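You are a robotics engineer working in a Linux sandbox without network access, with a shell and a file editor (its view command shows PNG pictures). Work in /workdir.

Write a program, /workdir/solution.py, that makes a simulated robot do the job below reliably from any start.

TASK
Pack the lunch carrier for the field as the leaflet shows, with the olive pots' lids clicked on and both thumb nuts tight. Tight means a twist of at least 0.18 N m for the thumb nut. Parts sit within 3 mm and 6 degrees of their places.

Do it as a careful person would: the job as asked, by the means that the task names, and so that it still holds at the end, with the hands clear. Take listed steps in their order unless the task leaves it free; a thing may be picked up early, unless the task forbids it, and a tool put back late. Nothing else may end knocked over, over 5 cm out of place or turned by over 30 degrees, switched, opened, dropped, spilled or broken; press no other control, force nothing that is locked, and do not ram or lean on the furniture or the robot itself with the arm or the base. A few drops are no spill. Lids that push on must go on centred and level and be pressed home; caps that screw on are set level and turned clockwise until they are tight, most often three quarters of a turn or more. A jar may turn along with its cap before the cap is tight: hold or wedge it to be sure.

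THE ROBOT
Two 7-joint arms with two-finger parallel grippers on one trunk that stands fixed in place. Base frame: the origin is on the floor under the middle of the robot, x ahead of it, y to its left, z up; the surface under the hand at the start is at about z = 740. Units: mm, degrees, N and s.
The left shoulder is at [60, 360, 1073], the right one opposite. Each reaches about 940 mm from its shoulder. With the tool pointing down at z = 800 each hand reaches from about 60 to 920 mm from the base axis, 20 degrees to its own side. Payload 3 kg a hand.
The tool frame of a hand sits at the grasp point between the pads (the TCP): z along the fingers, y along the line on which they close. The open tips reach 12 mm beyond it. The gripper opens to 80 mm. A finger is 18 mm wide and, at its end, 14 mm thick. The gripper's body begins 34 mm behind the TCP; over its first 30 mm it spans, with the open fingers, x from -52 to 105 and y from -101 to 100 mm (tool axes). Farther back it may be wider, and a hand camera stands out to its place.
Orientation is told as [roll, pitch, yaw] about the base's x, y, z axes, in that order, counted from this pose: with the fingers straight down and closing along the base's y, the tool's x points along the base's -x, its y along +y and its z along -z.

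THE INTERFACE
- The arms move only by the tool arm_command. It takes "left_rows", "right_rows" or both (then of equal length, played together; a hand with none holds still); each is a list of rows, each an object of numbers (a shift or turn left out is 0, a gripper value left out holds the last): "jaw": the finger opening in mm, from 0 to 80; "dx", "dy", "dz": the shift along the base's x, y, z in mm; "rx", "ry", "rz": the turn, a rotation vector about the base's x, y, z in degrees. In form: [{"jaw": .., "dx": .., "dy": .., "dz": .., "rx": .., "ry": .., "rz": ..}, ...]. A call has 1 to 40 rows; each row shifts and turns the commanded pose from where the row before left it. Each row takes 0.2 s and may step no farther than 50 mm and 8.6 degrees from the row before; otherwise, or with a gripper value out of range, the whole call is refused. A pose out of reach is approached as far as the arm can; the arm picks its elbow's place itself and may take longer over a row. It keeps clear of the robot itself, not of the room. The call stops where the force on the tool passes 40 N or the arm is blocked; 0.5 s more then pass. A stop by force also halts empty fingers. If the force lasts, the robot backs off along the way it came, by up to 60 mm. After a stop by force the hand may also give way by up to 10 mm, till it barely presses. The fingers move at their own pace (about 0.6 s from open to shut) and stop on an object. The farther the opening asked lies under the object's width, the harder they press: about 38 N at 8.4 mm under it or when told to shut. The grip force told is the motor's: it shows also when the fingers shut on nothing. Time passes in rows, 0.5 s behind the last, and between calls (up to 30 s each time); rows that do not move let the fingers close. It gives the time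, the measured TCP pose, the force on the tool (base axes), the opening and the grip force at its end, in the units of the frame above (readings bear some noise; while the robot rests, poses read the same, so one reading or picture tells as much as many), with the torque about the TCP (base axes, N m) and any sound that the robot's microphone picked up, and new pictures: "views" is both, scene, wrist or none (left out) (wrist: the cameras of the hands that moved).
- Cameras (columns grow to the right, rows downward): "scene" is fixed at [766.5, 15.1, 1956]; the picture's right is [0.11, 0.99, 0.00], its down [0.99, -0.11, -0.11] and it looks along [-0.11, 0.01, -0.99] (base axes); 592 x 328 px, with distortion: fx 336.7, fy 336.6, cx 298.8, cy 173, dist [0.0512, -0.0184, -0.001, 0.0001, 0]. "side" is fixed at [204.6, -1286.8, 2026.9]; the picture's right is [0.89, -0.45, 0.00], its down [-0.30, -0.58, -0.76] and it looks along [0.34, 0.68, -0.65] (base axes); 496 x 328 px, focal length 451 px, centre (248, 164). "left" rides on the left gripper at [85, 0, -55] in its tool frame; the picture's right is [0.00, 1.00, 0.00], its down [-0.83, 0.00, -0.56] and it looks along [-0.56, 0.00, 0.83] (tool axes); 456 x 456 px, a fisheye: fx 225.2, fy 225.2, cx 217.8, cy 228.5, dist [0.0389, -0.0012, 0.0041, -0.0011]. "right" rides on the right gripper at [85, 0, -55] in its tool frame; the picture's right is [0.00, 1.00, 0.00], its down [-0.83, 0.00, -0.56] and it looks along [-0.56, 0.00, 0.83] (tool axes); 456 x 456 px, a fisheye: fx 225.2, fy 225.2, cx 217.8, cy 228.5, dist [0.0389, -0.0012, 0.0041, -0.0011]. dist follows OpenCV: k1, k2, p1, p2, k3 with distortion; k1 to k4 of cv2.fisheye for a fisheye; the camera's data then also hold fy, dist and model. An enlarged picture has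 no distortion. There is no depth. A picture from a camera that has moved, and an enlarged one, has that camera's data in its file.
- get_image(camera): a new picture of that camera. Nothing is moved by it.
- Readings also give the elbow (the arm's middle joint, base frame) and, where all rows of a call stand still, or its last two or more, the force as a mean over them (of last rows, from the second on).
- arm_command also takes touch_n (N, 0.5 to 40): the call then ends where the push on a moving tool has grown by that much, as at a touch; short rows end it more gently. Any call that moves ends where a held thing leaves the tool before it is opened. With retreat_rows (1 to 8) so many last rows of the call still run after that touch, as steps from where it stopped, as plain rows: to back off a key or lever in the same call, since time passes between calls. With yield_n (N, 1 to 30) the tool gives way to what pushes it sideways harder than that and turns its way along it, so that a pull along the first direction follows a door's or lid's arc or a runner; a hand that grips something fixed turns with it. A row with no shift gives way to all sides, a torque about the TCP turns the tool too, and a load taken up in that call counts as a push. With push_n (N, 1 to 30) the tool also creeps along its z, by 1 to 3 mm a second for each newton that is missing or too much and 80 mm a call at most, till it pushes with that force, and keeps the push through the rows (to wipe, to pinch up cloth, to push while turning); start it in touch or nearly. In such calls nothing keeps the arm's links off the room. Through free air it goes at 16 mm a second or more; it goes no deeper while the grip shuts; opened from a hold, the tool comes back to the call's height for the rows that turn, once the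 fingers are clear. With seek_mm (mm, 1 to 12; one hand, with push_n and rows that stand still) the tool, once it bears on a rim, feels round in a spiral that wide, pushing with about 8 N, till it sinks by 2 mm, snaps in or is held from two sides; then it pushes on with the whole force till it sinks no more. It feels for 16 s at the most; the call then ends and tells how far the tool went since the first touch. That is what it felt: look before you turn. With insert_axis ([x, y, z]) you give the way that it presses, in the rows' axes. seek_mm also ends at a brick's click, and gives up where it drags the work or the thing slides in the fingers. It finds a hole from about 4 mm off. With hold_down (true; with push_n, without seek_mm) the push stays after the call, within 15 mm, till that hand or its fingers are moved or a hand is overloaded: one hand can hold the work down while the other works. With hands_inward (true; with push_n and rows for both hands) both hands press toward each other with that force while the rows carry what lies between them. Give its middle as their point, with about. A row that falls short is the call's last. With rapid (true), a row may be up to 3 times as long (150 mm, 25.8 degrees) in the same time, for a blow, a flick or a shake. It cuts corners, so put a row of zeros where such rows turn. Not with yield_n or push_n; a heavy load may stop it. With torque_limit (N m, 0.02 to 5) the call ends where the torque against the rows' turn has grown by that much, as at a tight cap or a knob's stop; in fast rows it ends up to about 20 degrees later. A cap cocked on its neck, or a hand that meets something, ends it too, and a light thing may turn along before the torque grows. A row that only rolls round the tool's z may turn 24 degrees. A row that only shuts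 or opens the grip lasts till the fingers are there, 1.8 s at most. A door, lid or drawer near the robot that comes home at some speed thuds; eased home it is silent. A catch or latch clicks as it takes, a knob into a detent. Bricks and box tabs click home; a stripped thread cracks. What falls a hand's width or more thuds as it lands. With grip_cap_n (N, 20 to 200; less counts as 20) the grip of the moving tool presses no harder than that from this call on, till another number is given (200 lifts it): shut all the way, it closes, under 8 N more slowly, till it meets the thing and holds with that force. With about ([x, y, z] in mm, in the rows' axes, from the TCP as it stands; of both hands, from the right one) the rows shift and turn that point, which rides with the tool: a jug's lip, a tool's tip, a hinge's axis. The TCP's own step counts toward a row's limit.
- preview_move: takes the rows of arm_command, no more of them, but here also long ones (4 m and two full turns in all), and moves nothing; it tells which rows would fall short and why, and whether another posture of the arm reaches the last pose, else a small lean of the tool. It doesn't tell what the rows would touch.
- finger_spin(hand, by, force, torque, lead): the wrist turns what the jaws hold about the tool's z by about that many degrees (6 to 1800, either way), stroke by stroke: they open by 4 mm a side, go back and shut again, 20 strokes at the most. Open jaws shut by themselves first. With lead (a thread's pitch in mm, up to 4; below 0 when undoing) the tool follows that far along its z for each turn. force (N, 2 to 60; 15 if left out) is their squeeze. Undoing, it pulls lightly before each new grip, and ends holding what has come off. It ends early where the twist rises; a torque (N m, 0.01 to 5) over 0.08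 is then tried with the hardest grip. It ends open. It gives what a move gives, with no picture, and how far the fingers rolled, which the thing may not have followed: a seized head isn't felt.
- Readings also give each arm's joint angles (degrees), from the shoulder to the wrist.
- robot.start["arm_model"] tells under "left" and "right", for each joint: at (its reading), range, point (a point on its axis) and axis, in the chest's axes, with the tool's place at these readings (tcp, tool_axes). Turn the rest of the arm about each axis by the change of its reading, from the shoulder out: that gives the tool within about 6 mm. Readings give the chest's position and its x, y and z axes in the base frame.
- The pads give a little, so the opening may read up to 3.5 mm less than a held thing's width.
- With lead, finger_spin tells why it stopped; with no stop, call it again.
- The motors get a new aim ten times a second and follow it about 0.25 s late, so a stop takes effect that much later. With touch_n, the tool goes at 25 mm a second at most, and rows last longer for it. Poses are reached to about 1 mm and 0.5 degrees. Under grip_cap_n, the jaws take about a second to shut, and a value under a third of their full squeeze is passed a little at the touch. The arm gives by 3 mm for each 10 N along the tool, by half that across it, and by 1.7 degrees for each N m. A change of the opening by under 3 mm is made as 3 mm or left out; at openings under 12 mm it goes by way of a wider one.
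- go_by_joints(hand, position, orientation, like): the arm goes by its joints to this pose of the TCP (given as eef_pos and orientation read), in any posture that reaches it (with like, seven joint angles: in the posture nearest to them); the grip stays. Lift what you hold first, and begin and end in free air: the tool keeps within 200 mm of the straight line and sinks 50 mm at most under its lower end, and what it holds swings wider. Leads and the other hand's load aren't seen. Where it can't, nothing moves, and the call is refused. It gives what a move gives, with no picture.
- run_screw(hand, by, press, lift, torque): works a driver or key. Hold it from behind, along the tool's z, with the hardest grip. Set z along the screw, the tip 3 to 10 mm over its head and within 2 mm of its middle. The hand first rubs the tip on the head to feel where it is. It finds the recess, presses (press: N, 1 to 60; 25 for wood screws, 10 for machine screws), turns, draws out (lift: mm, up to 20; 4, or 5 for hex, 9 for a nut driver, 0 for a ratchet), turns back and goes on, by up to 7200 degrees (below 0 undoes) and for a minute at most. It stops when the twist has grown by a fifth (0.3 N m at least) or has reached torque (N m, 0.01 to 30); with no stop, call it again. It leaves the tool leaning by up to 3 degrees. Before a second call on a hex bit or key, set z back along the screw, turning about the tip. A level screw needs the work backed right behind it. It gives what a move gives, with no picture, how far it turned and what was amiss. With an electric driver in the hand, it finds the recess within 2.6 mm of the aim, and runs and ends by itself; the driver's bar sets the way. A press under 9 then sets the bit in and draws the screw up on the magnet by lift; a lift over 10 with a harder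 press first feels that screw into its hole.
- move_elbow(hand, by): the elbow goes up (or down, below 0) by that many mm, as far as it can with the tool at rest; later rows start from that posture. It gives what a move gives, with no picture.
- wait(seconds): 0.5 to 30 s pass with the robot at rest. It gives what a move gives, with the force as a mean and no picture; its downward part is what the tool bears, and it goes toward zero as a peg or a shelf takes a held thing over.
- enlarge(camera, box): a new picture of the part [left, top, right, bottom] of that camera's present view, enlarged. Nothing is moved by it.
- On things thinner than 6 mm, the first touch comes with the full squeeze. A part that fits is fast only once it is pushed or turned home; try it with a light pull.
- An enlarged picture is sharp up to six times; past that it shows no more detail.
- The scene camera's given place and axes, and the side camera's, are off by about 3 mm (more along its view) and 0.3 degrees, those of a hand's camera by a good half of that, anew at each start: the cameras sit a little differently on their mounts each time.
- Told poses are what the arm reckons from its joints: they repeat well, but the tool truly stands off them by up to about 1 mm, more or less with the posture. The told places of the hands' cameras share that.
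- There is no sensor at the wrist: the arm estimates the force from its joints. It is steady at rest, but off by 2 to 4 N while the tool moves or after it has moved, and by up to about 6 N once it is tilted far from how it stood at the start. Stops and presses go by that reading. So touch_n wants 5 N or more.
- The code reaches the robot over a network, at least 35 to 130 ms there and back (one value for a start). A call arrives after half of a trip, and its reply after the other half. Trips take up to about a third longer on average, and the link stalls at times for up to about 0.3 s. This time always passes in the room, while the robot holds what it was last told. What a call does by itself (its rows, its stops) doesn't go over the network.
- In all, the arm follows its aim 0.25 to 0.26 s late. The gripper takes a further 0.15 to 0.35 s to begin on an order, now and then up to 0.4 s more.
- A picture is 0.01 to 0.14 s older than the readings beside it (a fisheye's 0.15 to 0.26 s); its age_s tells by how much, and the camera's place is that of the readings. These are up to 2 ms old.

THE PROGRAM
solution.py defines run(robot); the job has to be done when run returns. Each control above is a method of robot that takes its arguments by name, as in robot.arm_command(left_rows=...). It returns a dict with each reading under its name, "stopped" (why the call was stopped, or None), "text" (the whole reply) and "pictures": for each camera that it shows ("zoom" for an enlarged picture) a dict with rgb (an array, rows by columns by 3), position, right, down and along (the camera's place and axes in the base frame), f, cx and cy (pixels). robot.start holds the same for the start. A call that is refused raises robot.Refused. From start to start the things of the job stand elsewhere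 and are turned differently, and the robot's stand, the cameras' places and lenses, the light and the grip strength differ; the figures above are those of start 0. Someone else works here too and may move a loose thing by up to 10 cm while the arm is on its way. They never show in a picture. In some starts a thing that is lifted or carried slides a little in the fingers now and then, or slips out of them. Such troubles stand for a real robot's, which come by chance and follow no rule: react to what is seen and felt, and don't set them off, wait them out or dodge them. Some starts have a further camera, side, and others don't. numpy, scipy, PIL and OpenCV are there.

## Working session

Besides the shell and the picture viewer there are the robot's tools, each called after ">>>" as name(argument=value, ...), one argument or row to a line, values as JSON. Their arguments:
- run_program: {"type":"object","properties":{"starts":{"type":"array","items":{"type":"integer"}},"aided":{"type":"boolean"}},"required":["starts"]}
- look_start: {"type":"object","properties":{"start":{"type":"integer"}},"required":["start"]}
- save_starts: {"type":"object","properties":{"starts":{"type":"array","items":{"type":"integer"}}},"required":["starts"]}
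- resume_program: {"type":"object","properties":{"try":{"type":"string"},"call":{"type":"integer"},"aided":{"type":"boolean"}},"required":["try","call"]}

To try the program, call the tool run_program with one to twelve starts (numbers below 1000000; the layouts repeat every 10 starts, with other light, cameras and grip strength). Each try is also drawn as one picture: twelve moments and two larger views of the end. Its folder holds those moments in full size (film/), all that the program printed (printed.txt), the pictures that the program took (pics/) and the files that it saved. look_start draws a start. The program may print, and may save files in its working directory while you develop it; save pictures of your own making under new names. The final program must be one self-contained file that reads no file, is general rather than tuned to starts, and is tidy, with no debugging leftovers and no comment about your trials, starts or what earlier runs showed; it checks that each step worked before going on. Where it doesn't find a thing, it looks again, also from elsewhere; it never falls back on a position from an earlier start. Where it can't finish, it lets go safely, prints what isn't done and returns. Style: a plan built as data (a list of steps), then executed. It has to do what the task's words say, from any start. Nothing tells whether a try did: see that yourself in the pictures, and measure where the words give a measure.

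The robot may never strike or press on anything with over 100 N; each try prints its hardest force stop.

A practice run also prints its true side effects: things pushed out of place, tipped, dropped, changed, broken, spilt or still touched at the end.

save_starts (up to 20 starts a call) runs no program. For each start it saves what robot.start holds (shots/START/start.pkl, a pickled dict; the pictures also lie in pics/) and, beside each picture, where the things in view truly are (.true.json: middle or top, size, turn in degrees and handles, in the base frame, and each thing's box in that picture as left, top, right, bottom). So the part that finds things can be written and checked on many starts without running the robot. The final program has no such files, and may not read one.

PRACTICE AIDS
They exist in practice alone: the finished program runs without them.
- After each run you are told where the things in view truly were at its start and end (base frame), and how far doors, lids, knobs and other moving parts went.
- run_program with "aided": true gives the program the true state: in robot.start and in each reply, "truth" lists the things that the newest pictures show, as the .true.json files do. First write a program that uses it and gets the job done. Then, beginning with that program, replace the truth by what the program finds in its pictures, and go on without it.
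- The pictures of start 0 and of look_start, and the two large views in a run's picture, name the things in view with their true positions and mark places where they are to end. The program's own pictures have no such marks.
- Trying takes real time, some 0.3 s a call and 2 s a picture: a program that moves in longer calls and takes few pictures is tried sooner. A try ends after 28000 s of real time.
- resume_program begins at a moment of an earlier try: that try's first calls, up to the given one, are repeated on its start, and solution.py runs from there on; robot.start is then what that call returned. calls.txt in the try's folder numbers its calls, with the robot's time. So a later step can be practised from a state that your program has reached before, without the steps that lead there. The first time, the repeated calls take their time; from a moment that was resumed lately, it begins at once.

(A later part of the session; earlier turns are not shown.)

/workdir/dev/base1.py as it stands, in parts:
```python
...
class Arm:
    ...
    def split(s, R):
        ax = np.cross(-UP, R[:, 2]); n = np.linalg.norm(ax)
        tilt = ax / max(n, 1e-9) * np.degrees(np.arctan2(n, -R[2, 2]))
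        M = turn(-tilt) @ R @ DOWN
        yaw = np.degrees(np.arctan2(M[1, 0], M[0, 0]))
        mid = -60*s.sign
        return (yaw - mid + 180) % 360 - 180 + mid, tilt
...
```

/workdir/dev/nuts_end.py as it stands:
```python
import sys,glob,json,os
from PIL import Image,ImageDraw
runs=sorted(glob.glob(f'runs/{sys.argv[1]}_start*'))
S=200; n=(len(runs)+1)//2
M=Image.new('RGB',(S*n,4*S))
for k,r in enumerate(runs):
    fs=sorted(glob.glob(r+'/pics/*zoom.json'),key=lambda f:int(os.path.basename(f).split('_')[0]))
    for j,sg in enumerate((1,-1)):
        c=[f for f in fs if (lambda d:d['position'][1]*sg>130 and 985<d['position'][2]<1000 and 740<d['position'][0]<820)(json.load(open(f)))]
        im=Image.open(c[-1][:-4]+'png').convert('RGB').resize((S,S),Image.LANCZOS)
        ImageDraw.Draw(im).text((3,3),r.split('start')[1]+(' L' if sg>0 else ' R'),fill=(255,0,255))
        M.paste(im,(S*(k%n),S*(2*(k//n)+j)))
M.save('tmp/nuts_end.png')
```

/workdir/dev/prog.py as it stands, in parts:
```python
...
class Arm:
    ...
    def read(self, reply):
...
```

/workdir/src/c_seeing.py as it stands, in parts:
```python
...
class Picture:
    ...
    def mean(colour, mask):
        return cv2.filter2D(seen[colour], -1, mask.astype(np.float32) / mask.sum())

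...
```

View /workdir/tmp/v.png

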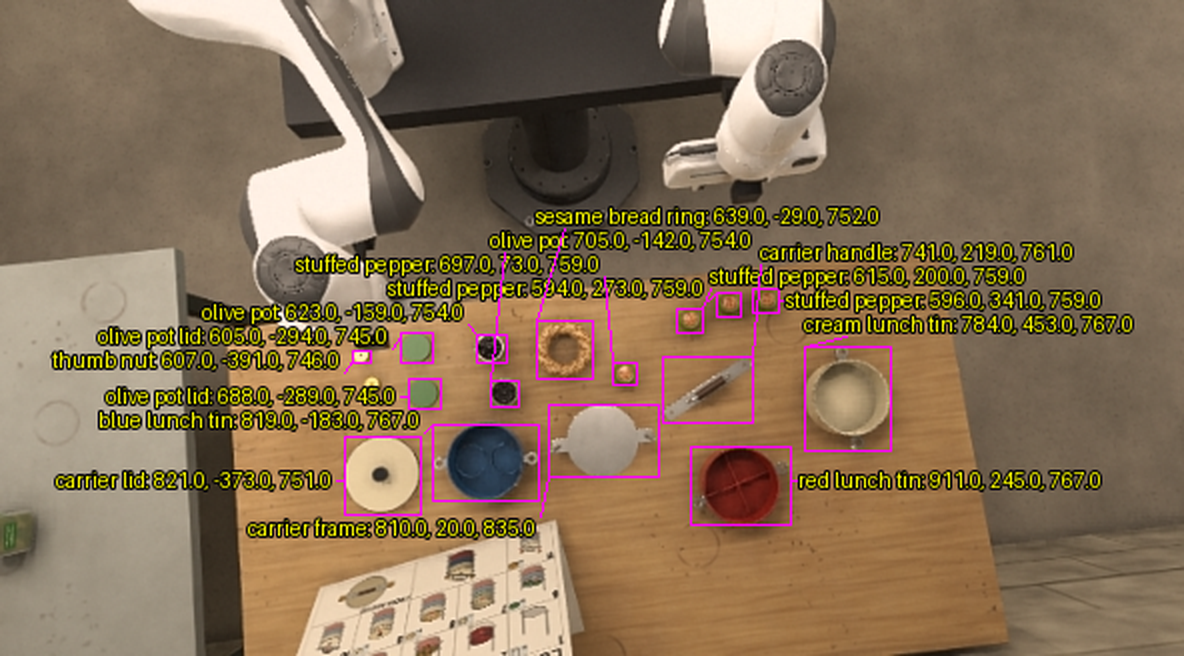

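```bash
cd /workdir; cat dev/tx.py | head -20; ls -d runs/043_* | head -3; R=$(ls -d runs/043_* | head -1); grep -n -A14 "slide cream" $R/dbg.txt | cut -c1-170 | head -40
```

```text
"""tx.py RUN side from to"""
import re,sys
run,h,a,b=sys.argv[1:5]
for x in re.split(r'\n(?=#\d+ )',open(f'/workdir/runs/{run}/texts.txt').read()):
    n=int(x.split()[0][1:]); g=lambda k:(re.search(h+'_'+k+r': (.*)',x) or [0,''])[1]
    if int(a)<=n<=int(b):
        c=re.sub(r"'[dr][xyz]': -?0(\.0)?[,}] ?|'|_rows|arm_command|[{}]","",x.split('\n')[0]).replace(h+': ','')
        print(c[:70],'|',g('eef_pos'),g('wrist_force'),g('finger_gap'),'STOP' if 'stopped' in x else '')
runs/043_start77
runs/043_start85
runs/043_start88
238:== slide cream tin (call 425)
239-  #427 p98 fit cream tin 0.65 at [760.3   2.9 845. ] yaw -88.1 d [ 0.04 -0.05]
240-  grip cream tin [([-111.0, -0.0, 0.0], 18.9)]
241-  #441 p99 fit stud 0.53 at [775.1  84.7 740. ] yaw -88.1 d [ 0.21 -2.36]
242-  #443 p100 fit stud 0.50 at [780.3 -73.3 740. ] yaw -88.1 d [ 0.24 -2.28]
243-== put bread (call 443)
244-  #446 p101 fit cream tin 0.63 at [778.8   4.8 845. ] yaw -88.1 d [1.8  1.08]
245-  #448 p102 fit stud 0.59 at [775.1  83.6 740. ] yaw -88.1 d [ 1.06 -0.07]
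246-  #450 p103 fit stud 0.64 at [780.4 -73.8 740. ] yaw -88.1 d [0.54 0.05]
247-  #452 p104 fit bread 0.56 at [616.  -82.5 740. ] yaw 0.0 d [-2.68 -2.98]
248-  #453 p105 fit bread 0.33 at [616.8 -83.  740. ] yaw 0.0 d [ 0.79 -0.52]
249-  grip bread [([72.0, -5.0, 0.0], 4.1), ([70.0, -5.0, 0.0], 49.9)]
250-  #457 p106 fit bread 0.25 at [617.2 -83.  740. ] yaw 70.0 d [ 0.14 -0.43]
251-  carry bread cpu 0.1 18 38 176 176 176 176 176 176 176
252-  lowered: left -0.2 side [0.   0.69] F [-1.5 -1.   2.9] gap 24.3
```

```bash
cd /workdir; python3 dev/tx.py 043_start77 left 431 438; for R in $(ls -d runs/043_* | tail -4); do n=$(grep "slide cream" $R/dbg.txt | head -1 | grep -o '[0-9]*'); echo $R; python3 dev/tx.py $(basename $R) left $((n+7)) $((n+12)); done | cut -c1-150
```

```text
#431  (8, dx: 0.8, dy: -0.2, dz: -29.8, rx: -0.1, rz: 0.2, None), touc | [701.0, 26.2, 892.8] [0.2, -0.2, 0.5] 14.6 
#432  (3, dx: 0.2, dy: -0.8, dz: 0.4, rx: -0.1, rz: 0.2, None) | [701.2, 24.8, 893.1] [0.5, -0.7, 1.3] 14.6 
#433  (3, dy: 0.6, dz: 0.1, rx: -0.1, rz: -0.3, None) | [701.7, 25.6, 893.0] [0.9, -0.7, 0.7] 14.6 
#434  (3, dx: -0.5, dy: -0.2, dz: 0.2, rx: -0.1, rz: 0.2, None) | [701.1, 24.6, 893.1] [1.4, -0.7, 0.5] 14.6 
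#435  (1, , 0.0), grip_cap_n: 200 | [700.5, 25.4, 893.1] [-0.3, -1.5, 0.7] 4.6 
#436  (6, dx: 19.7, dy: 3.9, , None) | [719.7, 28.4, 893.2] [-4.0, -0.8, 0.3] 4.6 
#437  (1, , 14.0) | [719.7, 28.4, 893.1] [-0.2, -0.5, 0.1] 14.6 
#438  (7, dx: -0.1, dy: 0.2, dz: 30.0, , None) | [720.7, 29.2, 924.0] [0.7, -0.6, 0.4] 14.6 
runs/043_start94
#490  (3, dx: -0.4, dy: -0.2, dz: -0.4, ry: -0.1, rz: -0.4, None) | [703.6, 28.9, 893.3] [1.6, 0.3, 2.5] 14.4 
#491  (3, dx: 0.4, dy: -0.3, dz: -0.4, ry: -0.1, rz: 0.1, None) | [703.7, 29.0, 892.1] [1.9, 0.3, 3.1] 14.4 
#492  (3, dx: 0.3, dy: -0.4, dz: 0.8, ry: -0.1, rz: 0.1, None) | [704.3, 28.4, 893.2] [2.5, 0.4, 3.2] 14.4 
#493  (1, , 0.0), grip_cap_n: 200 | [704.1, 27.9, 893.4] [1.8, 0.0, 2.2] 4.4 
#494  (5, dx: 17.8, dy: 4.8, , None) | [720.2, 32.1, 893.3] [-4.0, -1.7, 1.7] 4.4 
#495  (1, , 14.0) | [720.1, 32.4, 893.2] [0.5, -0.7, 1.6] 14.4 
runs/043_start95
#507  (3, dx: 0.4, dy: 0.2, dz: 0.1, rx: -0.2, ry: -0.1, rz: -0.4, Non | [703.4, 26.1, 893.1] [-0.3, -0.6, -0.1] 14.6 
#508  (3, dx: 0.1, dy: -0.7, dz: -0.1, rx: -0.1, rz: 0.2, None) | [703.5, 25.1, 892.9] [0.0, -0.8, -0.1] 14.6 
#509  (1, , 0.0), grip_cap_n: 200 | [703.3, 25.4, 892.8] [-1.5, 0.5, -0.6] 4.6 
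#510  (5, dx: 16.8, dy: 2.2, , None) | [718.7, 26.4, 892.9] [-5.0, 0.0, 1.3] 4.6 
#511  (1, , 14.0) | [720.8, 26.9, 892.8] [0.5, 0.2, 1.8] 14.6 
#512  (6, dx: -0.1, dy: 0.1, dz: 30.0, , None) | [721.2, 27.5, 922.6] [0.1, -0.5, -0.7] 14.6 
runs/043_start96
#450  (1, , 0.0), grip_cap_n: 200 | [702.0, 24.1, 893.1] [-0.3, -1.4, 0.1] 4.5 
#451  (5, dx: 17.8, dy: 3.4, , None) | [719.1, 27.4, 893.3] [-3.6, 0.2, 0.3] 4.5 
#452  (1, , 14.0) | [720.5, 27.7, 893.1] [0.1, 0.3, 0.0] 14.7 
#453  (6, dx: -0.2, dy: 0.1, dz: 30.0, , None) | [720.2, 27.9, 923.3] [0.5, -1.5, 1.0] 14.7 
#454  (3, dz: 34.7, , None) | [720.0, 27.8, 957.7] [0.6, -1.9, 0.2] 14.7 
#455  (4, dx: 26.5, dy: -22.8, dz: 15.2, rx: 0.1, ry: 0.3, rz: -0.3, N | [747.0, 5.2, 972.9] [0.5, -1.8, -1.2] 14.7 
runs/043_start97
#442  (3, dx: 0.2, dy: 0.7, dz: -0.4, rx: -0.1, ry: -0.5, rz: 0.1, Non | [703.8, 24.4, 893.3] [-2.3, -2.0, -0.8] 14.6 
#443  (3, dx: -0.4, dy: -0.3, dz: 0.3, rx: 0.3, ry: -0.1, rz: 0.1, Non | [703.4, 23.9, 893.7] [0.1, -0.1, -1.3] 14.6 
#444  (3, dy: 0.2, dz: -0.1, rx: -0.1, ry: 0.3, rz: -0.4, None) | [703.7, 24.3, 893.7] [-0.5, -0.7, -1.6] 14.6 
#445  (1, , 0.0), grip_cap_n: 200 | [703.6, 24.1, 893.8] [-1.1, -0.6, -1.9] 4.5 
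#446  (5, dx: 16.7, dy: 3.6, , None) | [717.4, 26.5, 893.7] [-5.8, -2.6, -1.9] 4.5 
#447  (1, , 14.0) | [717.3, 26.5, 893.7] [-2.2, -1.4, -2.6] 14.6 
```

```bash
cd /workdir; python3 - <<'E'
import re,glob,numpy as np,collections
D=collections.defaultdict(list)
for f in glob.glob('runs/04[0-3]_*/dbg.txt'):
    for blk in open(f).read().split('\n== ')[1:]:
        h=blk.split('(')[0]
        for key,nm in (('pepper','pepper'),('bread','bread'),('centre','pot lid'),(' pot ','olive pot')):
            if key in h:
                m=re.findall(r'fit '+nm+r' [\d.]+ at \[\s*\S+\s+\S+\s+(\S+)\s*\].* d \[\s*(\S+)\s+(\S+?)\s*\]',blk)
                m=[x for x in m if float(x[0])>745]
                if m: D[key].append([float(m[0][1]),float(m[0][2])])
for k,v in D.items():
    v=np.array(v); n=np.hypot(*v.T); print(k,len(v),v.mean(0).round(2),np.percentile(n,[50,90,100]).round(2),(n>1.3).mean().round(2),(n>1.5).mean().round(2),(n>2).mean().round(2))
E
```

```text
pepper 48 [0.05 0.06] [0.8  1.36 1.98] 0.17 0.06 0.0
 pot  23 [0.18 0.17] [0.69 0.98 2.09] 0.04 0.04 0.04
centre 22 [0.2  0.19] [0.74 1.37 2.2 ] 0.18 0.09 0.05
bread 11 [0.9  0.82] [1.68 2.84 2.89] 0.73 0.64 0.27
```

```bash
cd /workdir; cmp solution.py runs/058_start2110/solution.py && cmp solution.py runs/057_start100/solution.py && cmp solution.py dev/prog.py && echo same; python3 dev/nuts_end.py 058; grep -H . runs/05[78]_*/printed.txt | sed 's/runs.05._start//; s/.printed.txt//' | cut -c1-110
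```

```text
same
102:put red tin: the red tin has been moved
104:put far right pepper: the pepper has been moved
104:put left pot's lid: the pot lid doesn't go into its seat
104:put cream tin: the cream tin doesn't go into its seat
105:put near right pepper: the pepper meets nothing in its seat
105:put left nut: the thumb nut has left the fingers
105:put right nut: the thumb nut doesn't go into its seat
106:put near right pepper: the pepper meets nothing in its seat
106:put right nut: the thumb nut has left the fingers
107:put red tin: the red tin has been moved
109:put far right pepper: the pepper has been moved
11119:put blue tin: the blue tin has been moved
12124:put red tin: the red tin has been moved
12124:put left pot's lid: the pot lid has left the fingers
12124:put left nut: the thumb nut has left the fingers
6114:put near left pepper: the pepper has been moved
9117:put cream tin: the cream tin has left the fingers
9117:letting go: stopped in row 1 (left hand): the held thing left the tool; the commanded pose is now the mea
```

View /workdir/tmp/nuts_end.png

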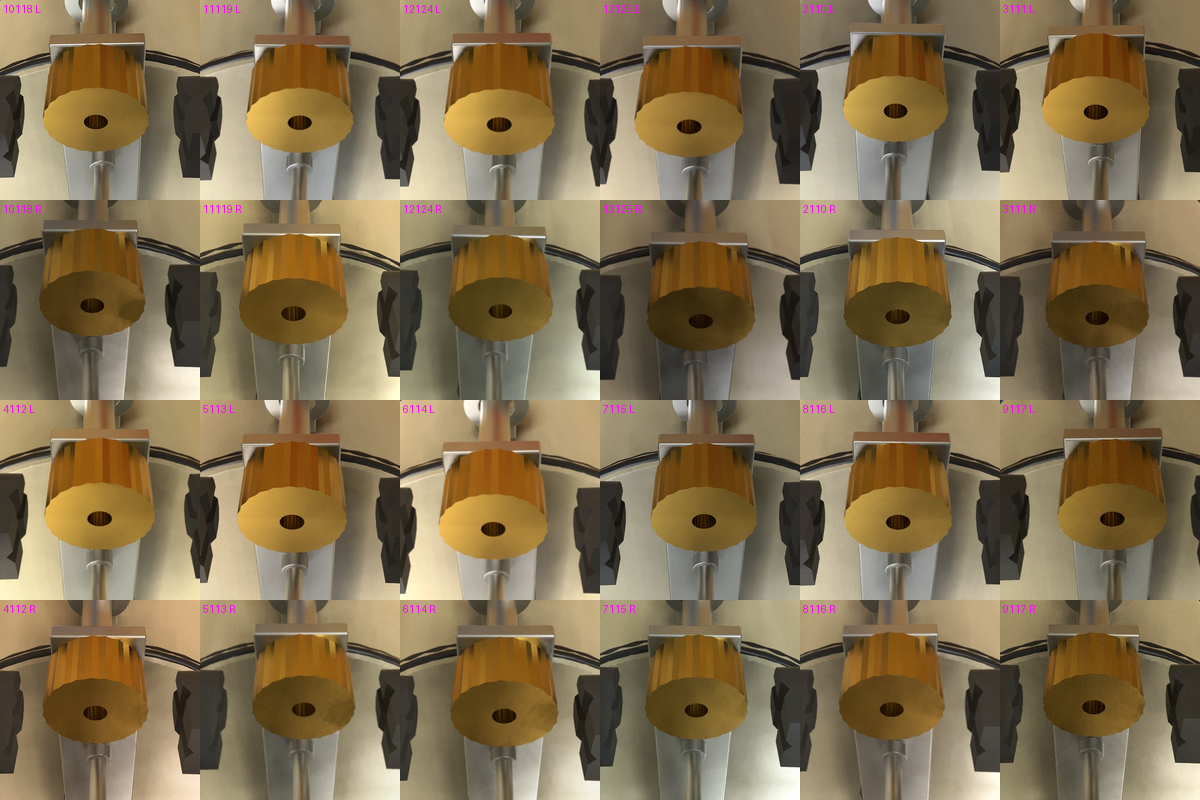

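View /workdir/runs/058_start9117/film.png

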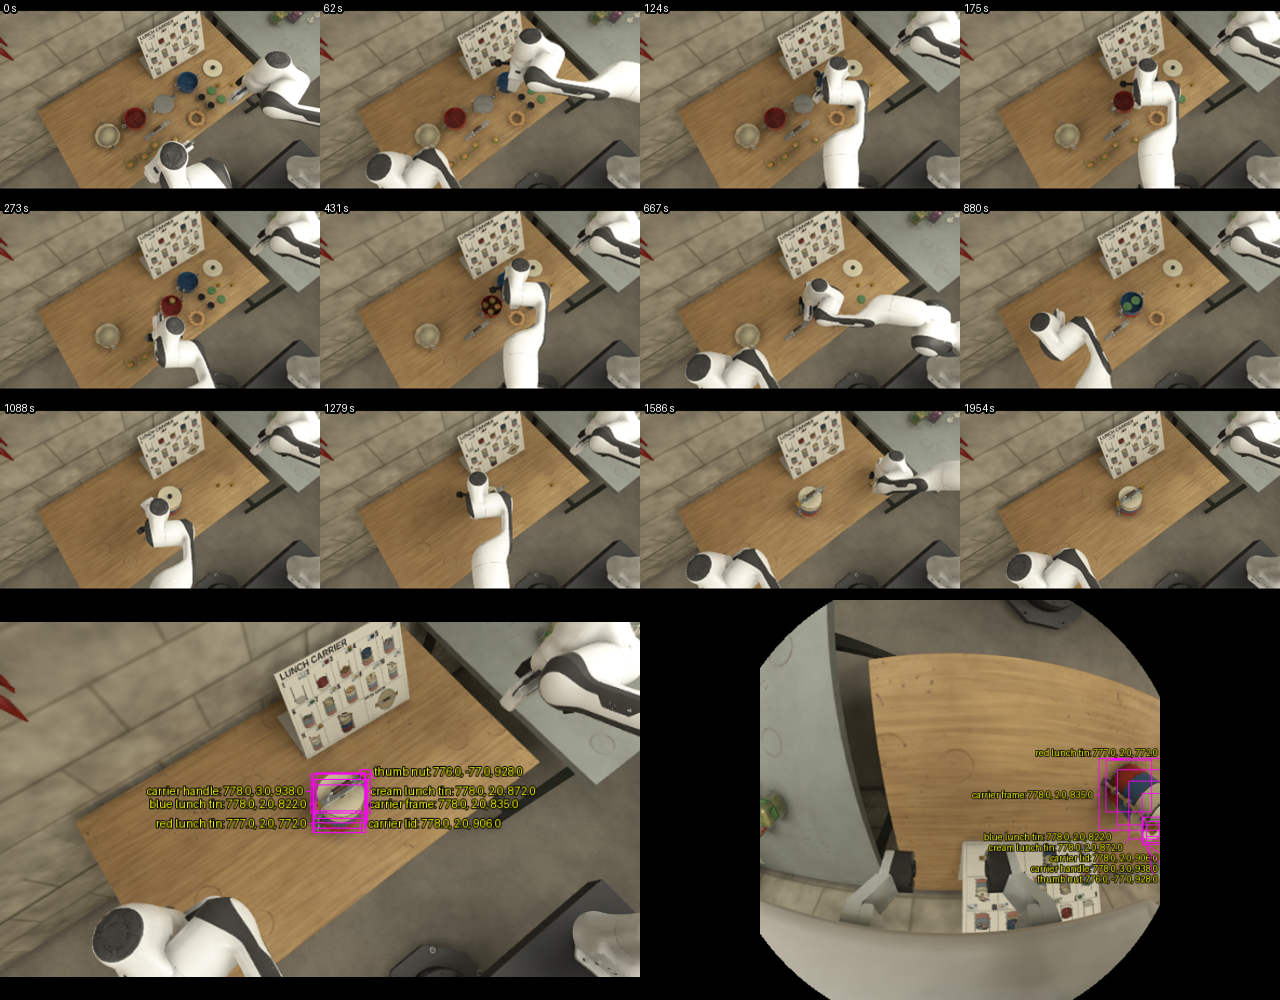

